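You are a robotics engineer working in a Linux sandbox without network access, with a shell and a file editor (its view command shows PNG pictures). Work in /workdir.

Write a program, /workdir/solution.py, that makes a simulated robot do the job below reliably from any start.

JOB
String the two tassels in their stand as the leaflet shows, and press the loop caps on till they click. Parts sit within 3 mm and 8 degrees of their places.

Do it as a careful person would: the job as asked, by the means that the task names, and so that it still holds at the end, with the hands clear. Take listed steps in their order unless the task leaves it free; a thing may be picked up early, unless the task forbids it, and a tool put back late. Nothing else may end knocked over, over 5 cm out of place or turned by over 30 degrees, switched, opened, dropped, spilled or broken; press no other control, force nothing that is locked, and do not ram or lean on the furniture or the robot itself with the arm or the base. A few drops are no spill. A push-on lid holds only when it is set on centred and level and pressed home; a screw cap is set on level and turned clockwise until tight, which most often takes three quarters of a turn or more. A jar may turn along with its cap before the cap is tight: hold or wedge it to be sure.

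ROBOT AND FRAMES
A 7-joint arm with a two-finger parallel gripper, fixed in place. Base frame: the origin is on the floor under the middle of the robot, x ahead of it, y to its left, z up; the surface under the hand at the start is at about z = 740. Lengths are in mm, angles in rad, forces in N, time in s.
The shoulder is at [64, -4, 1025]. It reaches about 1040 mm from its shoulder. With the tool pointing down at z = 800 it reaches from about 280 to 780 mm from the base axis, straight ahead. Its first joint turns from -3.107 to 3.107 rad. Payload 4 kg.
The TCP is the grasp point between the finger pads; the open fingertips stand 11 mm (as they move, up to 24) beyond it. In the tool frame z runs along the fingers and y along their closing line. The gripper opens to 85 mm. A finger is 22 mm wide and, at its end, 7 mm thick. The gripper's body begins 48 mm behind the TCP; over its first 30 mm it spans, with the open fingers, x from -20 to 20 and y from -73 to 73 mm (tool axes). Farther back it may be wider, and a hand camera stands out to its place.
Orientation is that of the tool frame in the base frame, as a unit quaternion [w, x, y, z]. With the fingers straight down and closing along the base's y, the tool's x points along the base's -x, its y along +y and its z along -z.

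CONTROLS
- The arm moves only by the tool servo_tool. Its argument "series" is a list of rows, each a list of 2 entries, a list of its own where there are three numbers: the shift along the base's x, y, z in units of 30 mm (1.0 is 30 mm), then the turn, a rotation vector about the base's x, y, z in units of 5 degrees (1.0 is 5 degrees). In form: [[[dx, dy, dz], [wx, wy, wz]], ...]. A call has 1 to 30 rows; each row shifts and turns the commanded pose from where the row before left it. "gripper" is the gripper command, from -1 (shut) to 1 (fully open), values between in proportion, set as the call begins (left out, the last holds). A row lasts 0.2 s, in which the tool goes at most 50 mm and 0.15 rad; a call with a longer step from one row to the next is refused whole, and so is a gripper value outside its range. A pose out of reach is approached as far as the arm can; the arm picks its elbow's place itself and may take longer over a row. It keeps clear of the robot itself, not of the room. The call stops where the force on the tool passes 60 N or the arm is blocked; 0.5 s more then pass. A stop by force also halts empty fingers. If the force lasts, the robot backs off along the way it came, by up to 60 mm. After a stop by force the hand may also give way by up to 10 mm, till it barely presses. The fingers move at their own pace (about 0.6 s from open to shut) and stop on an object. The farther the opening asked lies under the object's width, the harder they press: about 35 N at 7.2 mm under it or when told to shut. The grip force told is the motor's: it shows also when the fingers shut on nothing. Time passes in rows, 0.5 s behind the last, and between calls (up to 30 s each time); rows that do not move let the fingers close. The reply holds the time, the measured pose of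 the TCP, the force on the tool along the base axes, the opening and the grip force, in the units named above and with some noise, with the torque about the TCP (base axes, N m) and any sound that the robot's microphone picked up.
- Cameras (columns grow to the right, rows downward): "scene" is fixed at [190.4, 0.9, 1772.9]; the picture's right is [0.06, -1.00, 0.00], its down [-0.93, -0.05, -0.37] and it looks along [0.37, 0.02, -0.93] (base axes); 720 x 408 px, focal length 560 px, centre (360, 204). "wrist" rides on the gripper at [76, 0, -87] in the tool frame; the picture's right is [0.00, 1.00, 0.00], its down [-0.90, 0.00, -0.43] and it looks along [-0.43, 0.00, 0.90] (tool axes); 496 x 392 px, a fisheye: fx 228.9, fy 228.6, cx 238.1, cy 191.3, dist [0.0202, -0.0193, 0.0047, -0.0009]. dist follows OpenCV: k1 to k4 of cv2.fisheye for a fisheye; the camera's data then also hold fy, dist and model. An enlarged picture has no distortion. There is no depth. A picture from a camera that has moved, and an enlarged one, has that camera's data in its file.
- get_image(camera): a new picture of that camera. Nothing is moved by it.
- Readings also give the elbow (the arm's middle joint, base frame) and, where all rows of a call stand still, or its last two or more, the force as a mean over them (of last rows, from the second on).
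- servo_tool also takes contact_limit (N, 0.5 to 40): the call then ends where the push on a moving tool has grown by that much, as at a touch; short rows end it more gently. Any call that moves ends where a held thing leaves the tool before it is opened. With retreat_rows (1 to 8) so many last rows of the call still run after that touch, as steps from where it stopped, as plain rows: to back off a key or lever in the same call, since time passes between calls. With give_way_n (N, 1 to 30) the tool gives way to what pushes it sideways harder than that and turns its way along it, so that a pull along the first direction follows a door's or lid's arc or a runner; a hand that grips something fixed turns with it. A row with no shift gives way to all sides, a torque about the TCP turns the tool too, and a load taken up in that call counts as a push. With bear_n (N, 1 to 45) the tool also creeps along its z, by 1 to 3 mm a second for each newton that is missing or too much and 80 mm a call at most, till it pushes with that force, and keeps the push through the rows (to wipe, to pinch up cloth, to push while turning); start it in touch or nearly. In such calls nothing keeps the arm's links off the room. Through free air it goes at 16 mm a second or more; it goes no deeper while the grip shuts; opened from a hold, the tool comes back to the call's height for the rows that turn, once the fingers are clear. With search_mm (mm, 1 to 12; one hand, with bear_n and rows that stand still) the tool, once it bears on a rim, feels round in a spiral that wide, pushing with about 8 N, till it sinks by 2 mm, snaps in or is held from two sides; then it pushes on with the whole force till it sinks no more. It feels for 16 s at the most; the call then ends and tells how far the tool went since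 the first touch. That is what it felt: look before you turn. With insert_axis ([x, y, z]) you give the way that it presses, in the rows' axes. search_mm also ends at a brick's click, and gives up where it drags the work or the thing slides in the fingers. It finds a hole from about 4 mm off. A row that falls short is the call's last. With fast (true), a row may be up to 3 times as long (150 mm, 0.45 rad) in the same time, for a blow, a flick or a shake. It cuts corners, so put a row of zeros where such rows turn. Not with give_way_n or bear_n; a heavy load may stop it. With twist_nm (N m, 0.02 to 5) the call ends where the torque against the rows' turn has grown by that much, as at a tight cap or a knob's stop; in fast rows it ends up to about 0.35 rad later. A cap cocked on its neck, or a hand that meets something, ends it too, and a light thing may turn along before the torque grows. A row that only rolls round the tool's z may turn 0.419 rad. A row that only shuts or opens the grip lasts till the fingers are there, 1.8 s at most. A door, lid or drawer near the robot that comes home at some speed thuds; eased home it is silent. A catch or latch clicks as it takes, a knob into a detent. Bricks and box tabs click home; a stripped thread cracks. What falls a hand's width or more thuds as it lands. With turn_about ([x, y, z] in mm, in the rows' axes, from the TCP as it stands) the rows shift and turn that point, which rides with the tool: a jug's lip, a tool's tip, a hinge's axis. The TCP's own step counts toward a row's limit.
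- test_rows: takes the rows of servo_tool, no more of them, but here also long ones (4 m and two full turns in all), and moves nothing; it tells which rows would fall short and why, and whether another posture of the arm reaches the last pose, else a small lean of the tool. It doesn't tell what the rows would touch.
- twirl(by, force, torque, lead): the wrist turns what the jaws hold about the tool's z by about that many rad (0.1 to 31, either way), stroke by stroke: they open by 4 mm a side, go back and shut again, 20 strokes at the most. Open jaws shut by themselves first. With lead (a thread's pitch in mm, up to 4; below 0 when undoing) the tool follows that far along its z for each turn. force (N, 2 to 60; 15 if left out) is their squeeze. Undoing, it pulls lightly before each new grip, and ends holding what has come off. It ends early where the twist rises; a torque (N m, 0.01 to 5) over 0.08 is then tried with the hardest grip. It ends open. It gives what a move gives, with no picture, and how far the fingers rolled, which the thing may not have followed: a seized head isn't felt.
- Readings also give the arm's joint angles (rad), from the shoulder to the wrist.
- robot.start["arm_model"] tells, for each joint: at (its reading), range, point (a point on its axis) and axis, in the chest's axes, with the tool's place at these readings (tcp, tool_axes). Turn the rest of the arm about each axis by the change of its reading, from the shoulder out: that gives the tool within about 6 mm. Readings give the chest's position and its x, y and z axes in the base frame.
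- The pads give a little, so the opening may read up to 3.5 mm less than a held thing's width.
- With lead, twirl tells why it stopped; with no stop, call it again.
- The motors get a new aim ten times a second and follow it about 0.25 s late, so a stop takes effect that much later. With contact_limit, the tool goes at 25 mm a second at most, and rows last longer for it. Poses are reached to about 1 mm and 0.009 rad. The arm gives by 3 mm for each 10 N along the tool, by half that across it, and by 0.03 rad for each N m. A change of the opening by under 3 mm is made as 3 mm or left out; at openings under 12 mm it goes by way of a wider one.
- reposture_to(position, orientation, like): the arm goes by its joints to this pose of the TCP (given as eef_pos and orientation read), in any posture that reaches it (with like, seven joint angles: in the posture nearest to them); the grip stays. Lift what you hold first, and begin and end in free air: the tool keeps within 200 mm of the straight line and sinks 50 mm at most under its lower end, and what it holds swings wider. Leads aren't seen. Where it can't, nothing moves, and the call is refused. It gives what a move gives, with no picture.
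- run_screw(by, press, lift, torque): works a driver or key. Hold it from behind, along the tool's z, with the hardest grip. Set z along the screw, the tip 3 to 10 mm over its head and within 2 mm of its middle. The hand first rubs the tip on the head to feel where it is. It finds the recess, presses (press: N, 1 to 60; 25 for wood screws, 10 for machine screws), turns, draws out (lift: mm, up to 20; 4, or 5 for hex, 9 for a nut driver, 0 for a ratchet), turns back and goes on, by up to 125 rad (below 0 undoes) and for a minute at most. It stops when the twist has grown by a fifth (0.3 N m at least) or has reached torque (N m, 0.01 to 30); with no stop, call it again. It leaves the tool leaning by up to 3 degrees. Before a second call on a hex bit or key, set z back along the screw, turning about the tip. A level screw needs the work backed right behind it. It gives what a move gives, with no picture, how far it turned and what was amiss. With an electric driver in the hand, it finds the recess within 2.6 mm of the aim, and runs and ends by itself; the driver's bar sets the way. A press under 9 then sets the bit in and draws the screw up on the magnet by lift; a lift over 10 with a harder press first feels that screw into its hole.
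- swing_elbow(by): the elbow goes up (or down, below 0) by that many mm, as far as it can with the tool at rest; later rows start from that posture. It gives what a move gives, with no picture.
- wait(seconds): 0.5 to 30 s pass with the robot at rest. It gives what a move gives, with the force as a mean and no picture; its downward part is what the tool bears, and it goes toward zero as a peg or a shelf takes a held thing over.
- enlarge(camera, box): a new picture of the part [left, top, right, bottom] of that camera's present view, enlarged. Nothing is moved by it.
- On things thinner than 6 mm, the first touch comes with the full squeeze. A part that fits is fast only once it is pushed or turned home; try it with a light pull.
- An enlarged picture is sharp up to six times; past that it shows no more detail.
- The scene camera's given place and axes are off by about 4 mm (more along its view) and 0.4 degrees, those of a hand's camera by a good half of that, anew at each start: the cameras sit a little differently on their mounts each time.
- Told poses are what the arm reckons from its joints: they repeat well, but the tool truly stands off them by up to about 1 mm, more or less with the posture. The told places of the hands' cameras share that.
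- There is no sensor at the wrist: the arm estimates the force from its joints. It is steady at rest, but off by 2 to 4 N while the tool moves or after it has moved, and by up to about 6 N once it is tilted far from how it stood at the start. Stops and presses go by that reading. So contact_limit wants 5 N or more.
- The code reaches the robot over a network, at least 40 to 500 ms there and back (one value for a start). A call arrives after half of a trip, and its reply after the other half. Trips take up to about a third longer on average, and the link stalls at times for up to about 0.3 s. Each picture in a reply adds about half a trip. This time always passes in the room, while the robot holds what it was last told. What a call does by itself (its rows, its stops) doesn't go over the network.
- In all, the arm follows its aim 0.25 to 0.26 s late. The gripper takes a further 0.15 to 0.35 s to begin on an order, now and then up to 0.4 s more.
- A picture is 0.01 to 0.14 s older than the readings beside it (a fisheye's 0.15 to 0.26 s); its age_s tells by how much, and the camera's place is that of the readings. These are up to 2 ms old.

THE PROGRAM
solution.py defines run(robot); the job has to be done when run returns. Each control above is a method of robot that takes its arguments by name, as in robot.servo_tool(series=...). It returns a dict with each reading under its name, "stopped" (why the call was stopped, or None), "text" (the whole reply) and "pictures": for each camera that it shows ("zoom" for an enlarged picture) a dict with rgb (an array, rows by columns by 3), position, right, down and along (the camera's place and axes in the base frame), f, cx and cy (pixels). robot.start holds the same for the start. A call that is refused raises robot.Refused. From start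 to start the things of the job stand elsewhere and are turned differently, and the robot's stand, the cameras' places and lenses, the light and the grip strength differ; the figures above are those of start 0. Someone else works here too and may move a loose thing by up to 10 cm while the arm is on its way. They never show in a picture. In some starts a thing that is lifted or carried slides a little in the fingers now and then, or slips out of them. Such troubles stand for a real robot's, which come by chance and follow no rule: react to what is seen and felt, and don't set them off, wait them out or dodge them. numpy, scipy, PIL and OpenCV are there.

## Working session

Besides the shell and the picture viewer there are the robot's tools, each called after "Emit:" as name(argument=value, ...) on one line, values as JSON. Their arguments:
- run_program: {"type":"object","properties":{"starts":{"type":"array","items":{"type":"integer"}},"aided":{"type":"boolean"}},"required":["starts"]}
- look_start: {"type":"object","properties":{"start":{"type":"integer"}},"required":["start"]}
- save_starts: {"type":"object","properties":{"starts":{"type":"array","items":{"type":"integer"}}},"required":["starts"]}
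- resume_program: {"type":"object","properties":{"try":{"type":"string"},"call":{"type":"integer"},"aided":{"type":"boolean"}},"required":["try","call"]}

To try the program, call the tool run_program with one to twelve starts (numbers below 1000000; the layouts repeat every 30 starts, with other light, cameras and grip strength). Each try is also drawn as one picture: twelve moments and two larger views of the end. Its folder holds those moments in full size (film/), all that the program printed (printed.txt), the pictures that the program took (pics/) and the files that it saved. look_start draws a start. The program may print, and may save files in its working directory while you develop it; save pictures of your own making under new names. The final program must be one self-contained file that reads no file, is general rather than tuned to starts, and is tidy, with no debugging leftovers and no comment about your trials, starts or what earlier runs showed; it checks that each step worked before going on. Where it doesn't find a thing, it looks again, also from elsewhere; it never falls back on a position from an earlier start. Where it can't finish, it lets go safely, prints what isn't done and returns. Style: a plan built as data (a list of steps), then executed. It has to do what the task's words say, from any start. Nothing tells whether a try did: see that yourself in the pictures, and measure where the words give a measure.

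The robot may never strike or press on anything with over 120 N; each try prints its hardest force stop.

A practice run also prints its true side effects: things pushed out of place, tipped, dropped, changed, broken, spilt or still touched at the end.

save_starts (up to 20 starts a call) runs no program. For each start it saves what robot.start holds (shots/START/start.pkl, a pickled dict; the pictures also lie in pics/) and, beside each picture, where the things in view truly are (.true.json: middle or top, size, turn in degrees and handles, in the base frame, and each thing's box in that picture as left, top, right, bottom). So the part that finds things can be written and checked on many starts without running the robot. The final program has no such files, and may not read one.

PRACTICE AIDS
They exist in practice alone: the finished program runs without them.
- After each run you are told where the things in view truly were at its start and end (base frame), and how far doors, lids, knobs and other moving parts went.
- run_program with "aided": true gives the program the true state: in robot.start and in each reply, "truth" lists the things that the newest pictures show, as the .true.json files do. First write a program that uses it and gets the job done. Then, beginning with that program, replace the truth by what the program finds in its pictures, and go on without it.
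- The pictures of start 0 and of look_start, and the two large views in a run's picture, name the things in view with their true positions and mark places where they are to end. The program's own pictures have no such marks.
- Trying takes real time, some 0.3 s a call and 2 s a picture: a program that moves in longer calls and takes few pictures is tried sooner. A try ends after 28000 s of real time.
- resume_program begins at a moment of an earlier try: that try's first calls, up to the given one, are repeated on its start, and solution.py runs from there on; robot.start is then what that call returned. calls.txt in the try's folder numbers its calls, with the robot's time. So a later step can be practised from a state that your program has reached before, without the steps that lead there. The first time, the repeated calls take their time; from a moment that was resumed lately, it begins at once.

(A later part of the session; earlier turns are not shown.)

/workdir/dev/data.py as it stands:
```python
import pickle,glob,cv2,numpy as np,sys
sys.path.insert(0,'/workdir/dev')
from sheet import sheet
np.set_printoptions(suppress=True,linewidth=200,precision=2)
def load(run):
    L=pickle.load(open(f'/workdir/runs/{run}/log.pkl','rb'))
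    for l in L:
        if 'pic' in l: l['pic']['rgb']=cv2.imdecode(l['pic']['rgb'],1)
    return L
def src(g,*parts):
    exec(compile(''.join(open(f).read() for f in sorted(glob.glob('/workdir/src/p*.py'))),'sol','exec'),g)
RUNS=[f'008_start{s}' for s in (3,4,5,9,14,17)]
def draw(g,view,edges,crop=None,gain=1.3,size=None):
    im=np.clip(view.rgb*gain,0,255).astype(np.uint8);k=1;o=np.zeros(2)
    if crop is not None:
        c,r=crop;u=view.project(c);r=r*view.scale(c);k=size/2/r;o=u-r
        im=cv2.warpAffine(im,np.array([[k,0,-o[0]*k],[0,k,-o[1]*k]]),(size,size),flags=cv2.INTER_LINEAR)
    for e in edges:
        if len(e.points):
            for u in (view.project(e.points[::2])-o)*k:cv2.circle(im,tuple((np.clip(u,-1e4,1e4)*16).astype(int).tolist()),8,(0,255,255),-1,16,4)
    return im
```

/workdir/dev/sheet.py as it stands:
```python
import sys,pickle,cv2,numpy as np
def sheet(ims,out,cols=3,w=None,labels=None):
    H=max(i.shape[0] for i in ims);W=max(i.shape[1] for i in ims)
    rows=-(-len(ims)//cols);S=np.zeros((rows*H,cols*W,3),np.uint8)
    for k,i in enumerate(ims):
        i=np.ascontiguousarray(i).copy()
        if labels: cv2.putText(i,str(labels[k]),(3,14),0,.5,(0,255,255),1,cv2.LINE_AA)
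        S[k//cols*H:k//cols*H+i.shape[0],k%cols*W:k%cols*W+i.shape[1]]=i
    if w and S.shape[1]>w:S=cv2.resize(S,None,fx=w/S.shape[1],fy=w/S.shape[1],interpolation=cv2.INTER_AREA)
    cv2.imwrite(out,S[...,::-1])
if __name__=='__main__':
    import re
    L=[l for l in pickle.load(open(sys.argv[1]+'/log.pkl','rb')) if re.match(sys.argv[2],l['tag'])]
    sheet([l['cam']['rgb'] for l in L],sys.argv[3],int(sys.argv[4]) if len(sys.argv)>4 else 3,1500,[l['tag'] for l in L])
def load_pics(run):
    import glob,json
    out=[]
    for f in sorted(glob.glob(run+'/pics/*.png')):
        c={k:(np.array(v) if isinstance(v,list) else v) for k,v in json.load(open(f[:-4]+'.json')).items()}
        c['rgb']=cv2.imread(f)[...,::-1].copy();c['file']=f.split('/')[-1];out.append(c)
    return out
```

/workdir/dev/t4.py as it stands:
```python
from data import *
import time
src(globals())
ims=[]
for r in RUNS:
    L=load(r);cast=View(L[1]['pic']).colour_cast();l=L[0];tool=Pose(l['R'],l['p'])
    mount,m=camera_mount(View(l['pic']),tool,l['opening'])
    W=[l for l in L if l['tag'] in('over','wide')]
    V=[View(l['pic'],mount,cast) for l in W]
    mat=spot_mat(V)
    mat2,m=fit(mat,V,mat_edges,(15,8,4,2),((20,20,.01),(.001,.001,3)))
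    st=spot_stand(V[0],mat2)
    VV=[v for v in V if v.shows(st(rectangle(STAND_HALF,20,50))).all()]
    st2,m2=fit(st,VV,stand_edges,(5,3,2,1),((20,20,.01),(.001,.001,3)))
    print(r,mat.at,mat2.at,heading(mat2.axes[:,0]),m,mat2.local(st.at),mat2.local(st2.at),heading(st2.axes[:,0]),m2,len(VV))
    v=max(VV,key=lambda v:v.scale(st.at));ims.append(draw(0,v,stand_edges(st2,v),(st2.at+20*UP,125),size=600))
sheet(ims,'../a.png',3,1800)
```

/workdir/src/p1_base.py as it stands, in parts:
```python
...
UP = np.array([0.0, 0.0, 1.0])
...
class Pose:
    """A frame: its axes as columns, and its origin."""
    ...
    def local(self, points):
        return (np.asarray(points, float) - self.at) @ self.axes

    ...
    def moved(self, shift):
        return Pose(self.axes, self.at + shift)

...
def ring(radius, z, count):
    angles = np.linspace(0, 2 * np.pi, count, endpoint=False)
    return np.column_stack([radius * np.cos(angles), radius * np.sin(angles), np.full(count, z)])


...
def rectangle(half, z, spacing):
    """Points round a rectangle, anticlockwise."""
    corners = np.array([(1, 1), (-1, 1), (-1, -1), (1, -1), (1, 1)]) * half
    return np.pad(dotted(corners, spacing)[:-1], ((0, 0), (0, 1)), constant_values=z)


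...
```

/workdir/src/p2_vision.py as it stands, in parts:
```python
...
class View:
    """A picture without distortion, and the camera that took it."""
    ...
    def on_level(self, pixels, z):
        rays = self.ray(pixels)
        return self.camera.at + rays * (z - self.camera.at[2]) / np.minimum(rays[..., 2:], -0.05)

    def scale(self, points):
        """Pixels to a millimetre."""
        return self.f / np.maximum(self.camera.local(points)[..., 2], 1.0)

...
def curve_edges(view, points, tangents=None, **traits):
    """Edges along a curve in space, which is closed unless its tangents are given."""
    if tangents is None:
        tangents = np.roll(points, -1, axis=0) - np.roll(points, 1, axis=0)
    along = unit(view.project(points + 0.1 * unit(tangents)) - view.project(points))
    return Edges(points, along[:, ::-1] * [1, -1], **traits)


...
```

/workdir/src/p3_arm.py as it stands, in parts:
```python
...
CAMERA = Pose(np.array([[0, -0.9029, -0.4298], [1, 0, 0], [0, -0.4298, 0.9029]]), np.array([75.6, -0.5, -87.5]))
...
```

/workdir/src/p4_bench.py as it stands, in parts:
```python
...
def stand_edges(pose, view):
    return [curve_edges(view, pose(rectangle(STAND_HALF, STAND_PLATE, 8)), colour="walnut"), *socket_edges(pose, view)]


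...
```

View /workdir/a.png

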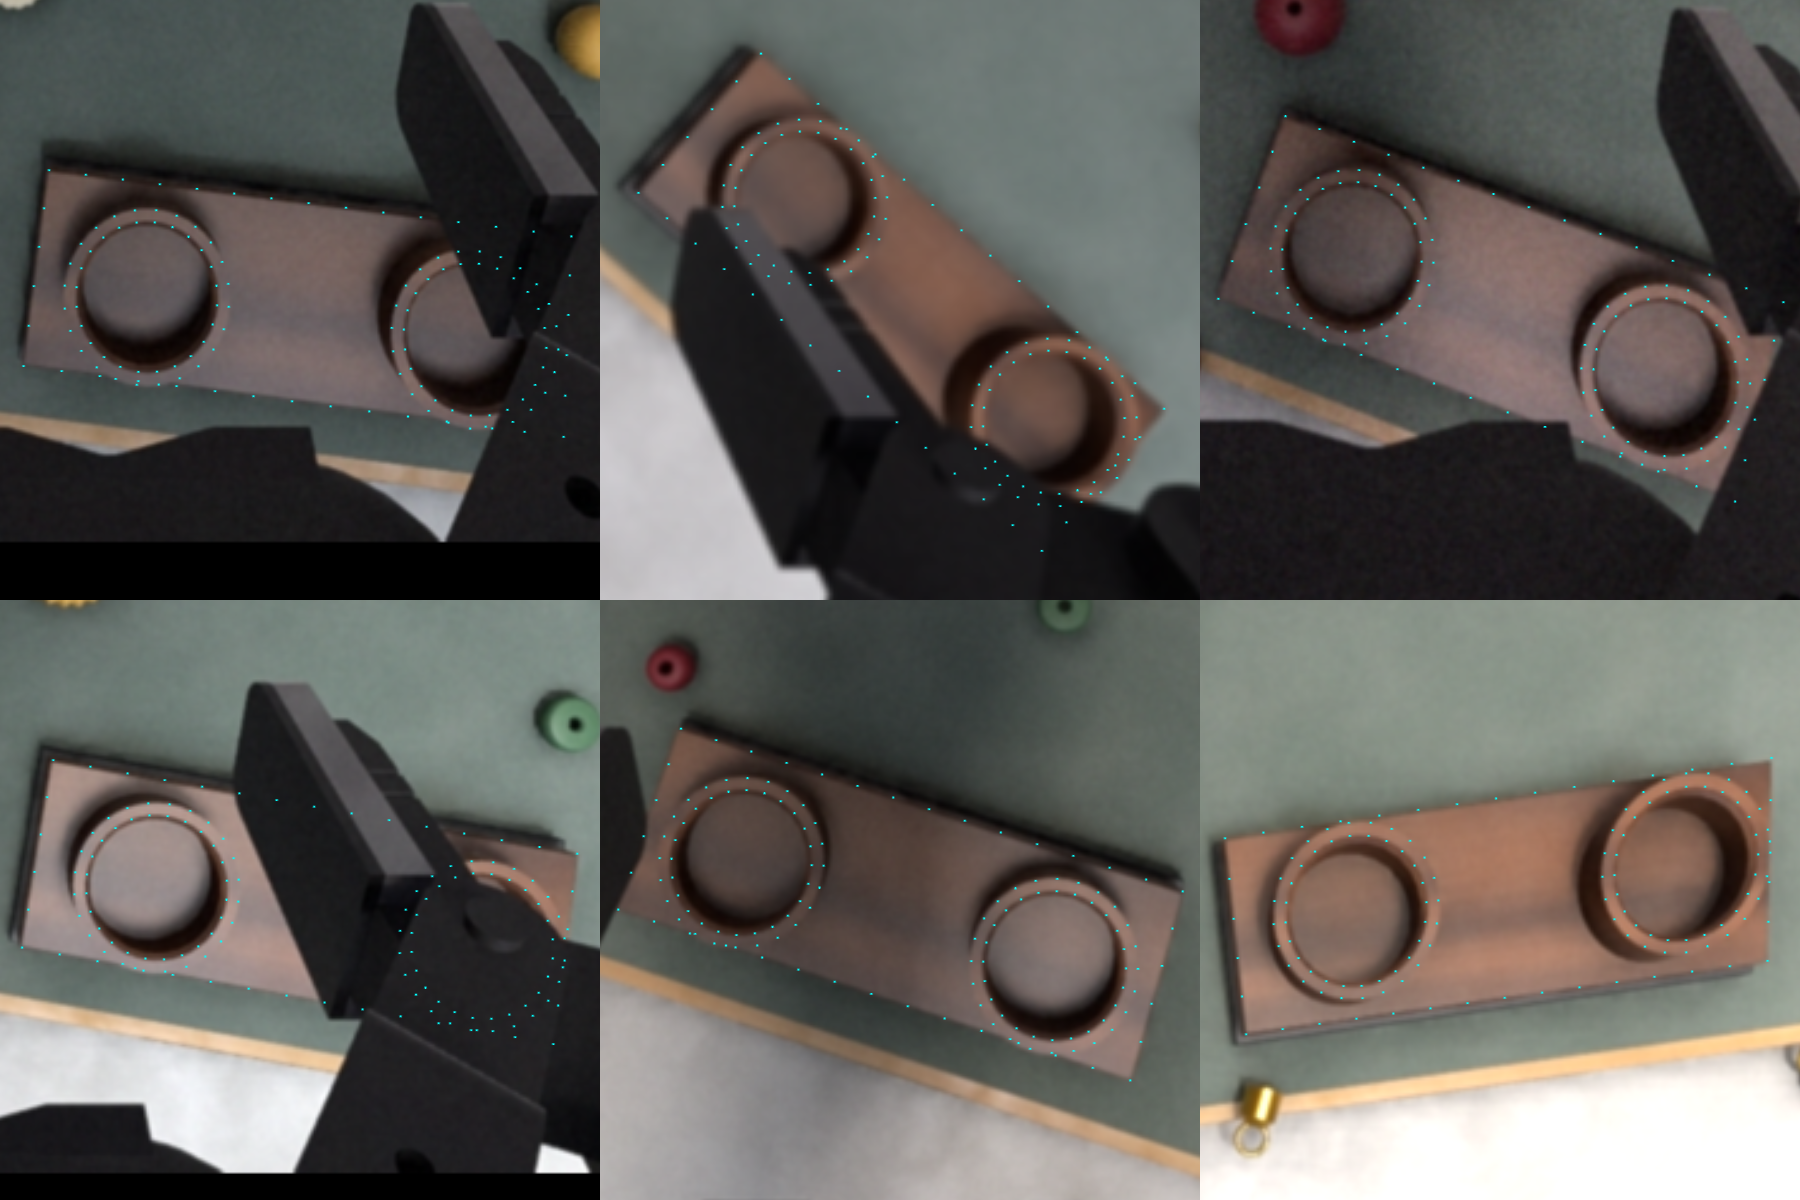

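```bash
cd /workdir && sed -i 's/Points round a rectangle, anticlockwise/Points round a rectangle, clockwise/; s/np.array(\[(1, 1), (-1, 1), (-1, -1), (1, -1), (1, 1)\])/np.array([(1, 1), (1, -1), (-1, -1), (-1, 1), (1, 1)])/' src/p1_base.py && cd dev && cat > t5.py <<'E'
from data import *
from sheet import load_pics
src(globals())
P=load_pics('../runs/006_start1')
P=[p for p in P if 'zoom' in p['file']]
print([p['file'] for p in P])
true=Pose(np.eye(3),np.array([.53,-.27,-3.49])@CAMERA.axes)
print('true',true.at,np.array([-.13,.1,.03])@CAMERA.axes)
true=Pose(Rotation.from_rotvec(np.array([-.13,.1,.03])@CAMERA.axes,degrees=True).as_matrix(),true.at)
V=[View(p,true) for p in P[-4:]]
st=Pose(np.eye(3),np.array([574,-66,749.]))
st,m=fit(st,V,stand_edges,(3,2,1),((20,20,.01),(.001,.001,3)));print(st.at,m)
ims=[]
for v in V:
    print(st.local(v.camera.at))
    ims.append(draw(0,v,stand_edges(st,v),(v.on_level(v.size/2,770),248/v.scale(st.at+20*UP)),size=800))
sheet(ims,'../a.png',2,1800)
E
python t5.py; python t4.py >/tmp/o; python t5.py >/dev/null; cat /tmp/o
```

```text
['005_zoom.png', '010_zoom.png', '014_zoom.png', '019_zoom.png', '020_zoom.png', '021_zoom.png', '023_zoom.png', '024_zoom.png', '025_zoom.png', '028_zoom.png', '029_zoom.png', '032_zoom.png', '037_zoom.png', '042_zoom.png', '047_zoom.png', '140_zoom.png', '142_zoom.png', '147_zoom.png', '149_zoom.png']
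true [-0.27  1.02 -3.38] [0.1  0.1  0.08]
[572.61 -66.27 749.  ] 0.11408359547417944
[-318.24  228.42 1047.42]
[-318.24  228.42 1047.42]
[-318.24  228.42 1047.42]
[-318.24  228.42 1047.42]
008_start3 [657.74  33.52 749.  ] [658.44  32.72 749.  ] 0.23520968101600098 0.49630835377042704 [-83.31   1.65  -0.  ] [-85.36   1.58  -0.  ] -0.20144500772109847 0.6277869467999269 4
008_start4 [603.27 184.01 749.  ] [608.49 183.72 749.  ] 0.20470712880544045 0.6155875090301781 [-83.96   0.49  -0.  ] [-85.3    0.51  -0.  ] 0.011983894967505841 0.7674470224624003 2
008_start5 [ 630.62 -300.9   749.  ] [ 628.71 -300.74  749.  ] -45.06845439175829 0.5525542172251824 [-83.34   1.18  -0.  ] [-83.75   1.78  -0.  ] -45.081109129098735 0.8279959888987907 4
008_start9 [610.45 -16.84 749.  ] [607.48 -14.38 749.  ] -0.12631317627107422 0.43115668315065114 [-80.2   -2.96  -0.  ] [-82.97  -2.43  -0.  ] -0.12296004039050776 0.7786614914718524 4
008_start14 [ 283.53 -557.75  749.  ] [ 285.57 -557.92  749.  ] -90.32244609526373 0.48097127626837327 [-83.32  -1.96  -0.  ] [-84.81  -1.59  -0.  ] -90.10385716564117 0.7626054554107872 3
008_start17 [ 658.47 -165.15  749.  ] [ 658.65 -163.54  749.  ] -0.13962645678509247 0.4989574380917164 [-83.77  -0.89  -0.  ] [-85.71  -1.22  -0.  ] -0.1266298744749291 0.6867246400485967 3
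```

View /workdir/a.png

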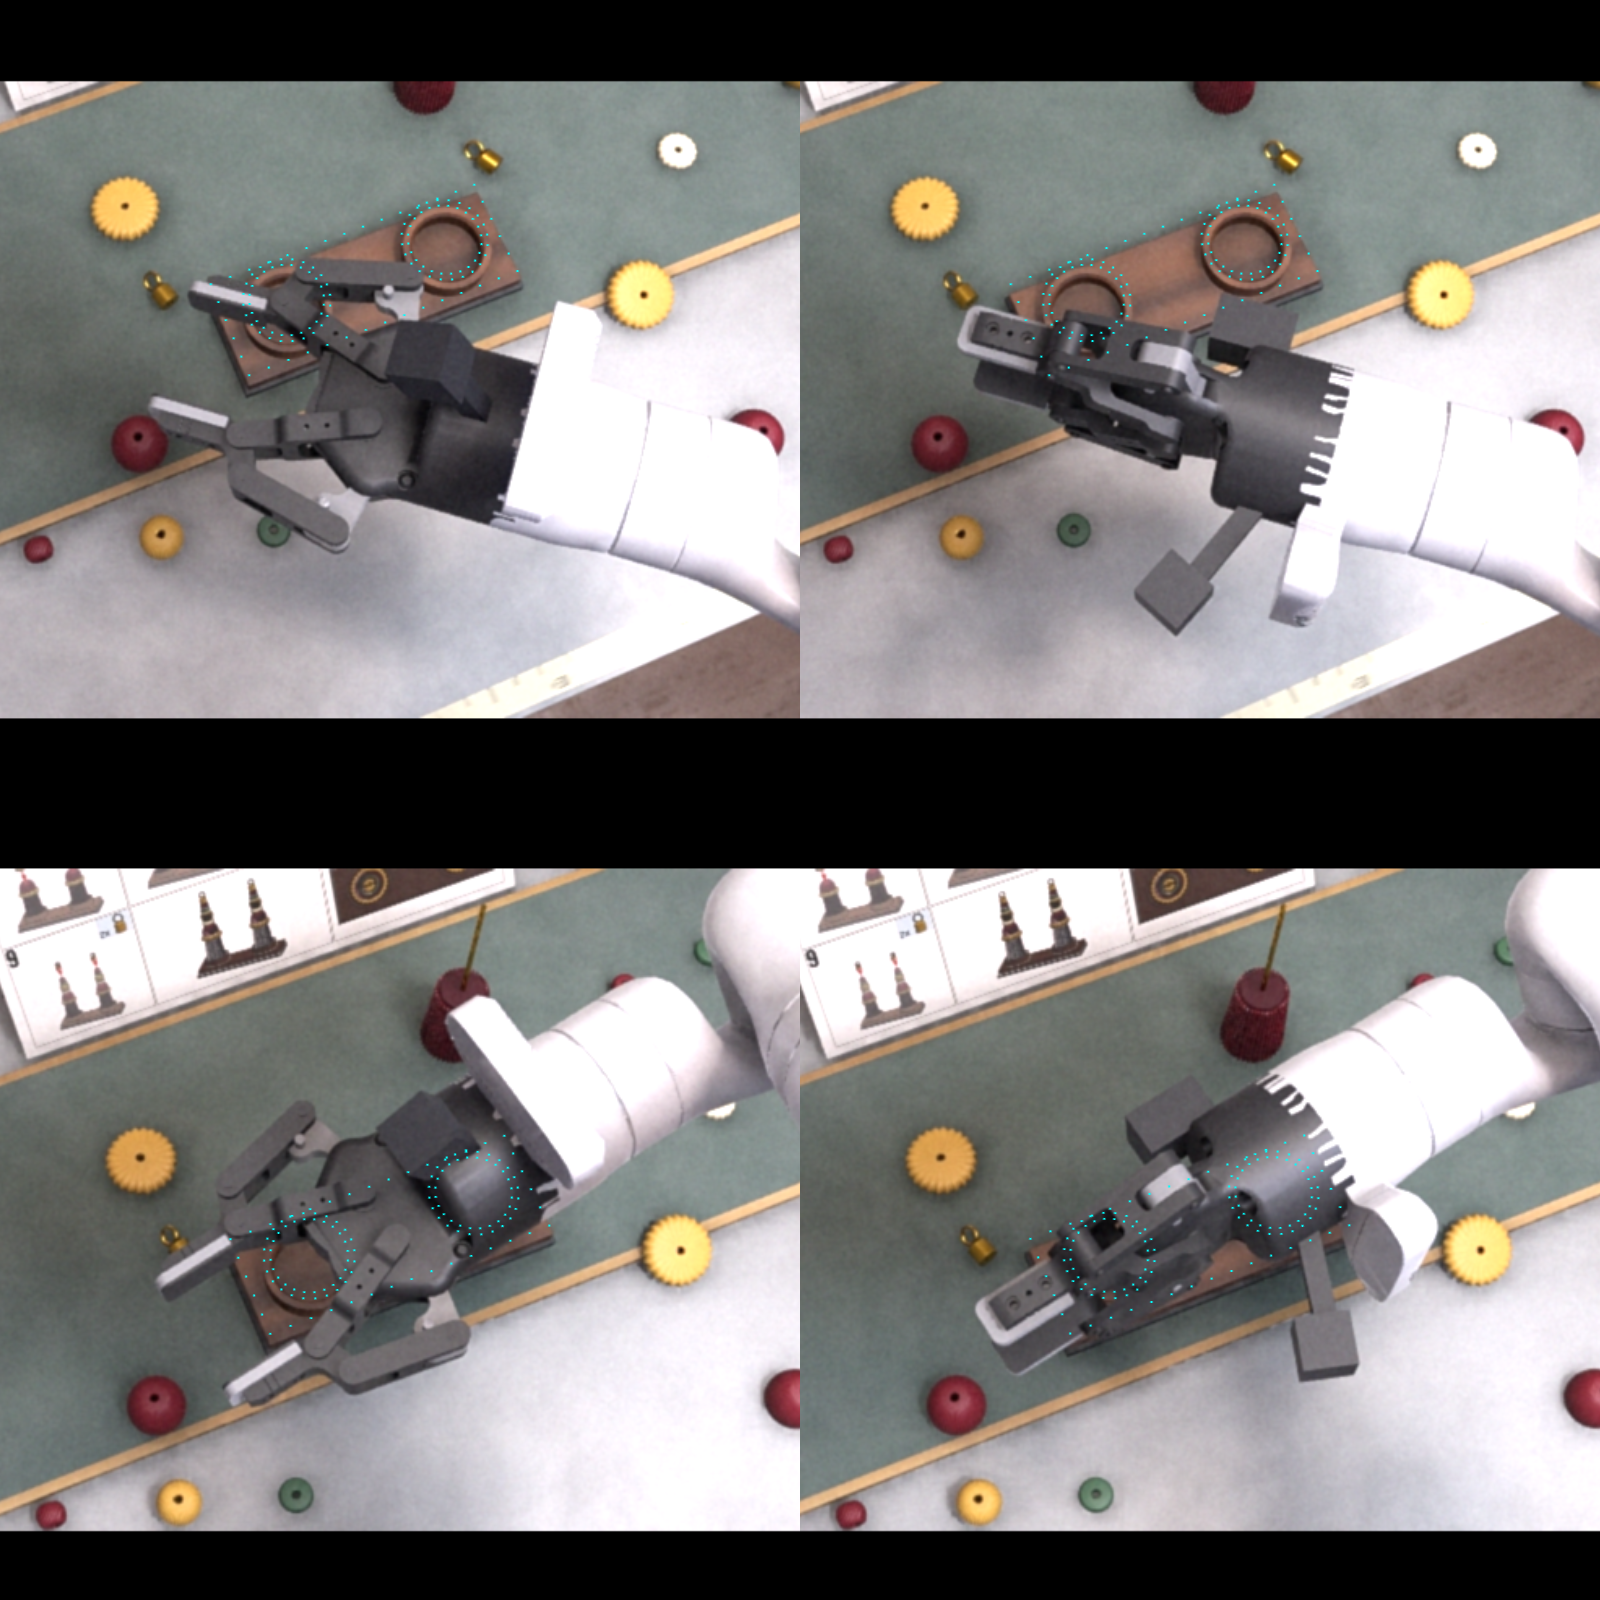

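```bash
cd /workdir/dev && sed -i 's/P\[-4:\]/P[11:15]/; s/size=800/size=640/' t5.py && cat >> t5.py <<'E'
# per-ring free fit
for y in (65,-65):
  for r0 in (27,32.7):
    best=[]
    for r in np.arange(r0-1.5,r0+1.6,.25):
        p,m=fit(st.moved([0,y,38]),V,lambda pose,view:[curve_edges(view,pose(ring(r,0,72)))],(2,1,.7),((20,20,5),.001))
        best.append((round(m,2),r,p.at))
    print(y,sorted(best,key=lambda b:-b[0])[:3])
E
python t5.py
```

```text
['005_zoom.png', '010_zoom.png', '014_zoom.png', '019_zoom.png', '020_zoom.png', '021_zoom.png', '023_zoom.png', '024_zoom.png', '025_zoom.png', '028_zoom.png', '029_zoom.png', '032_zoom.png', '037_zoom.png', '042_zoom.png', '047_zoom.png', '140_zoom.png', '142_zoom.png', '147_zoom.png', '149_zoom.png']
true [-0.27  1.02 -3.38] [0.1  0.1  0.08]
[574.01 -66.21 749.  ] 0.7401729194787786
[-15.8  -18.43 318.99]
[ -74.63 -182.05  265.41]
[-74.05 145.9  264.21]
[135.22 -17.68 279.69]
65 [(np.float64(1.0), np.float64(28.25), array([574.09,  -1.05, 786.72])), (np.float64(0.99), np.float64(26.0), array([574.02,  -1.08, 784.7 ])), (np.float64(0.99), np.float64(28.0), array([574.09,  -1.12, 786.89]))]
65 [(np.float64(0.92), np.float64(32.95), array([574.09,  -1.1 , 786.7 ])), (np.float64(0.92), np.float64(33.2), array([574.1 ,  -1.01, 786.61])), (np.float64(0.91), np.float64(32.7), array([574.11,  -1.26, 786.86]))]
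-65 [(np.float64(0.99), np.float64(28.0), array([ 574.05, -131.19,  787.01])), (np.float64(0.99), np.float64(28.25), array([ 574.05, -131.19,  786.85])), (np.float64(0.99), np.float64(28.5), array([ 574.04, -131.15,  786.63]))]
-65 [(np.float64(0.91), np.float64(32.7), array([ 574.12, -131.15,  786.9 ])), (np.float64(0.91), np.float64(33.2), array([ 574.01, -131.21,  786.7 ])), (np.float64(0.9), np.float64(32.95), array([ 574.05, -131.21,  786.83]))]
```

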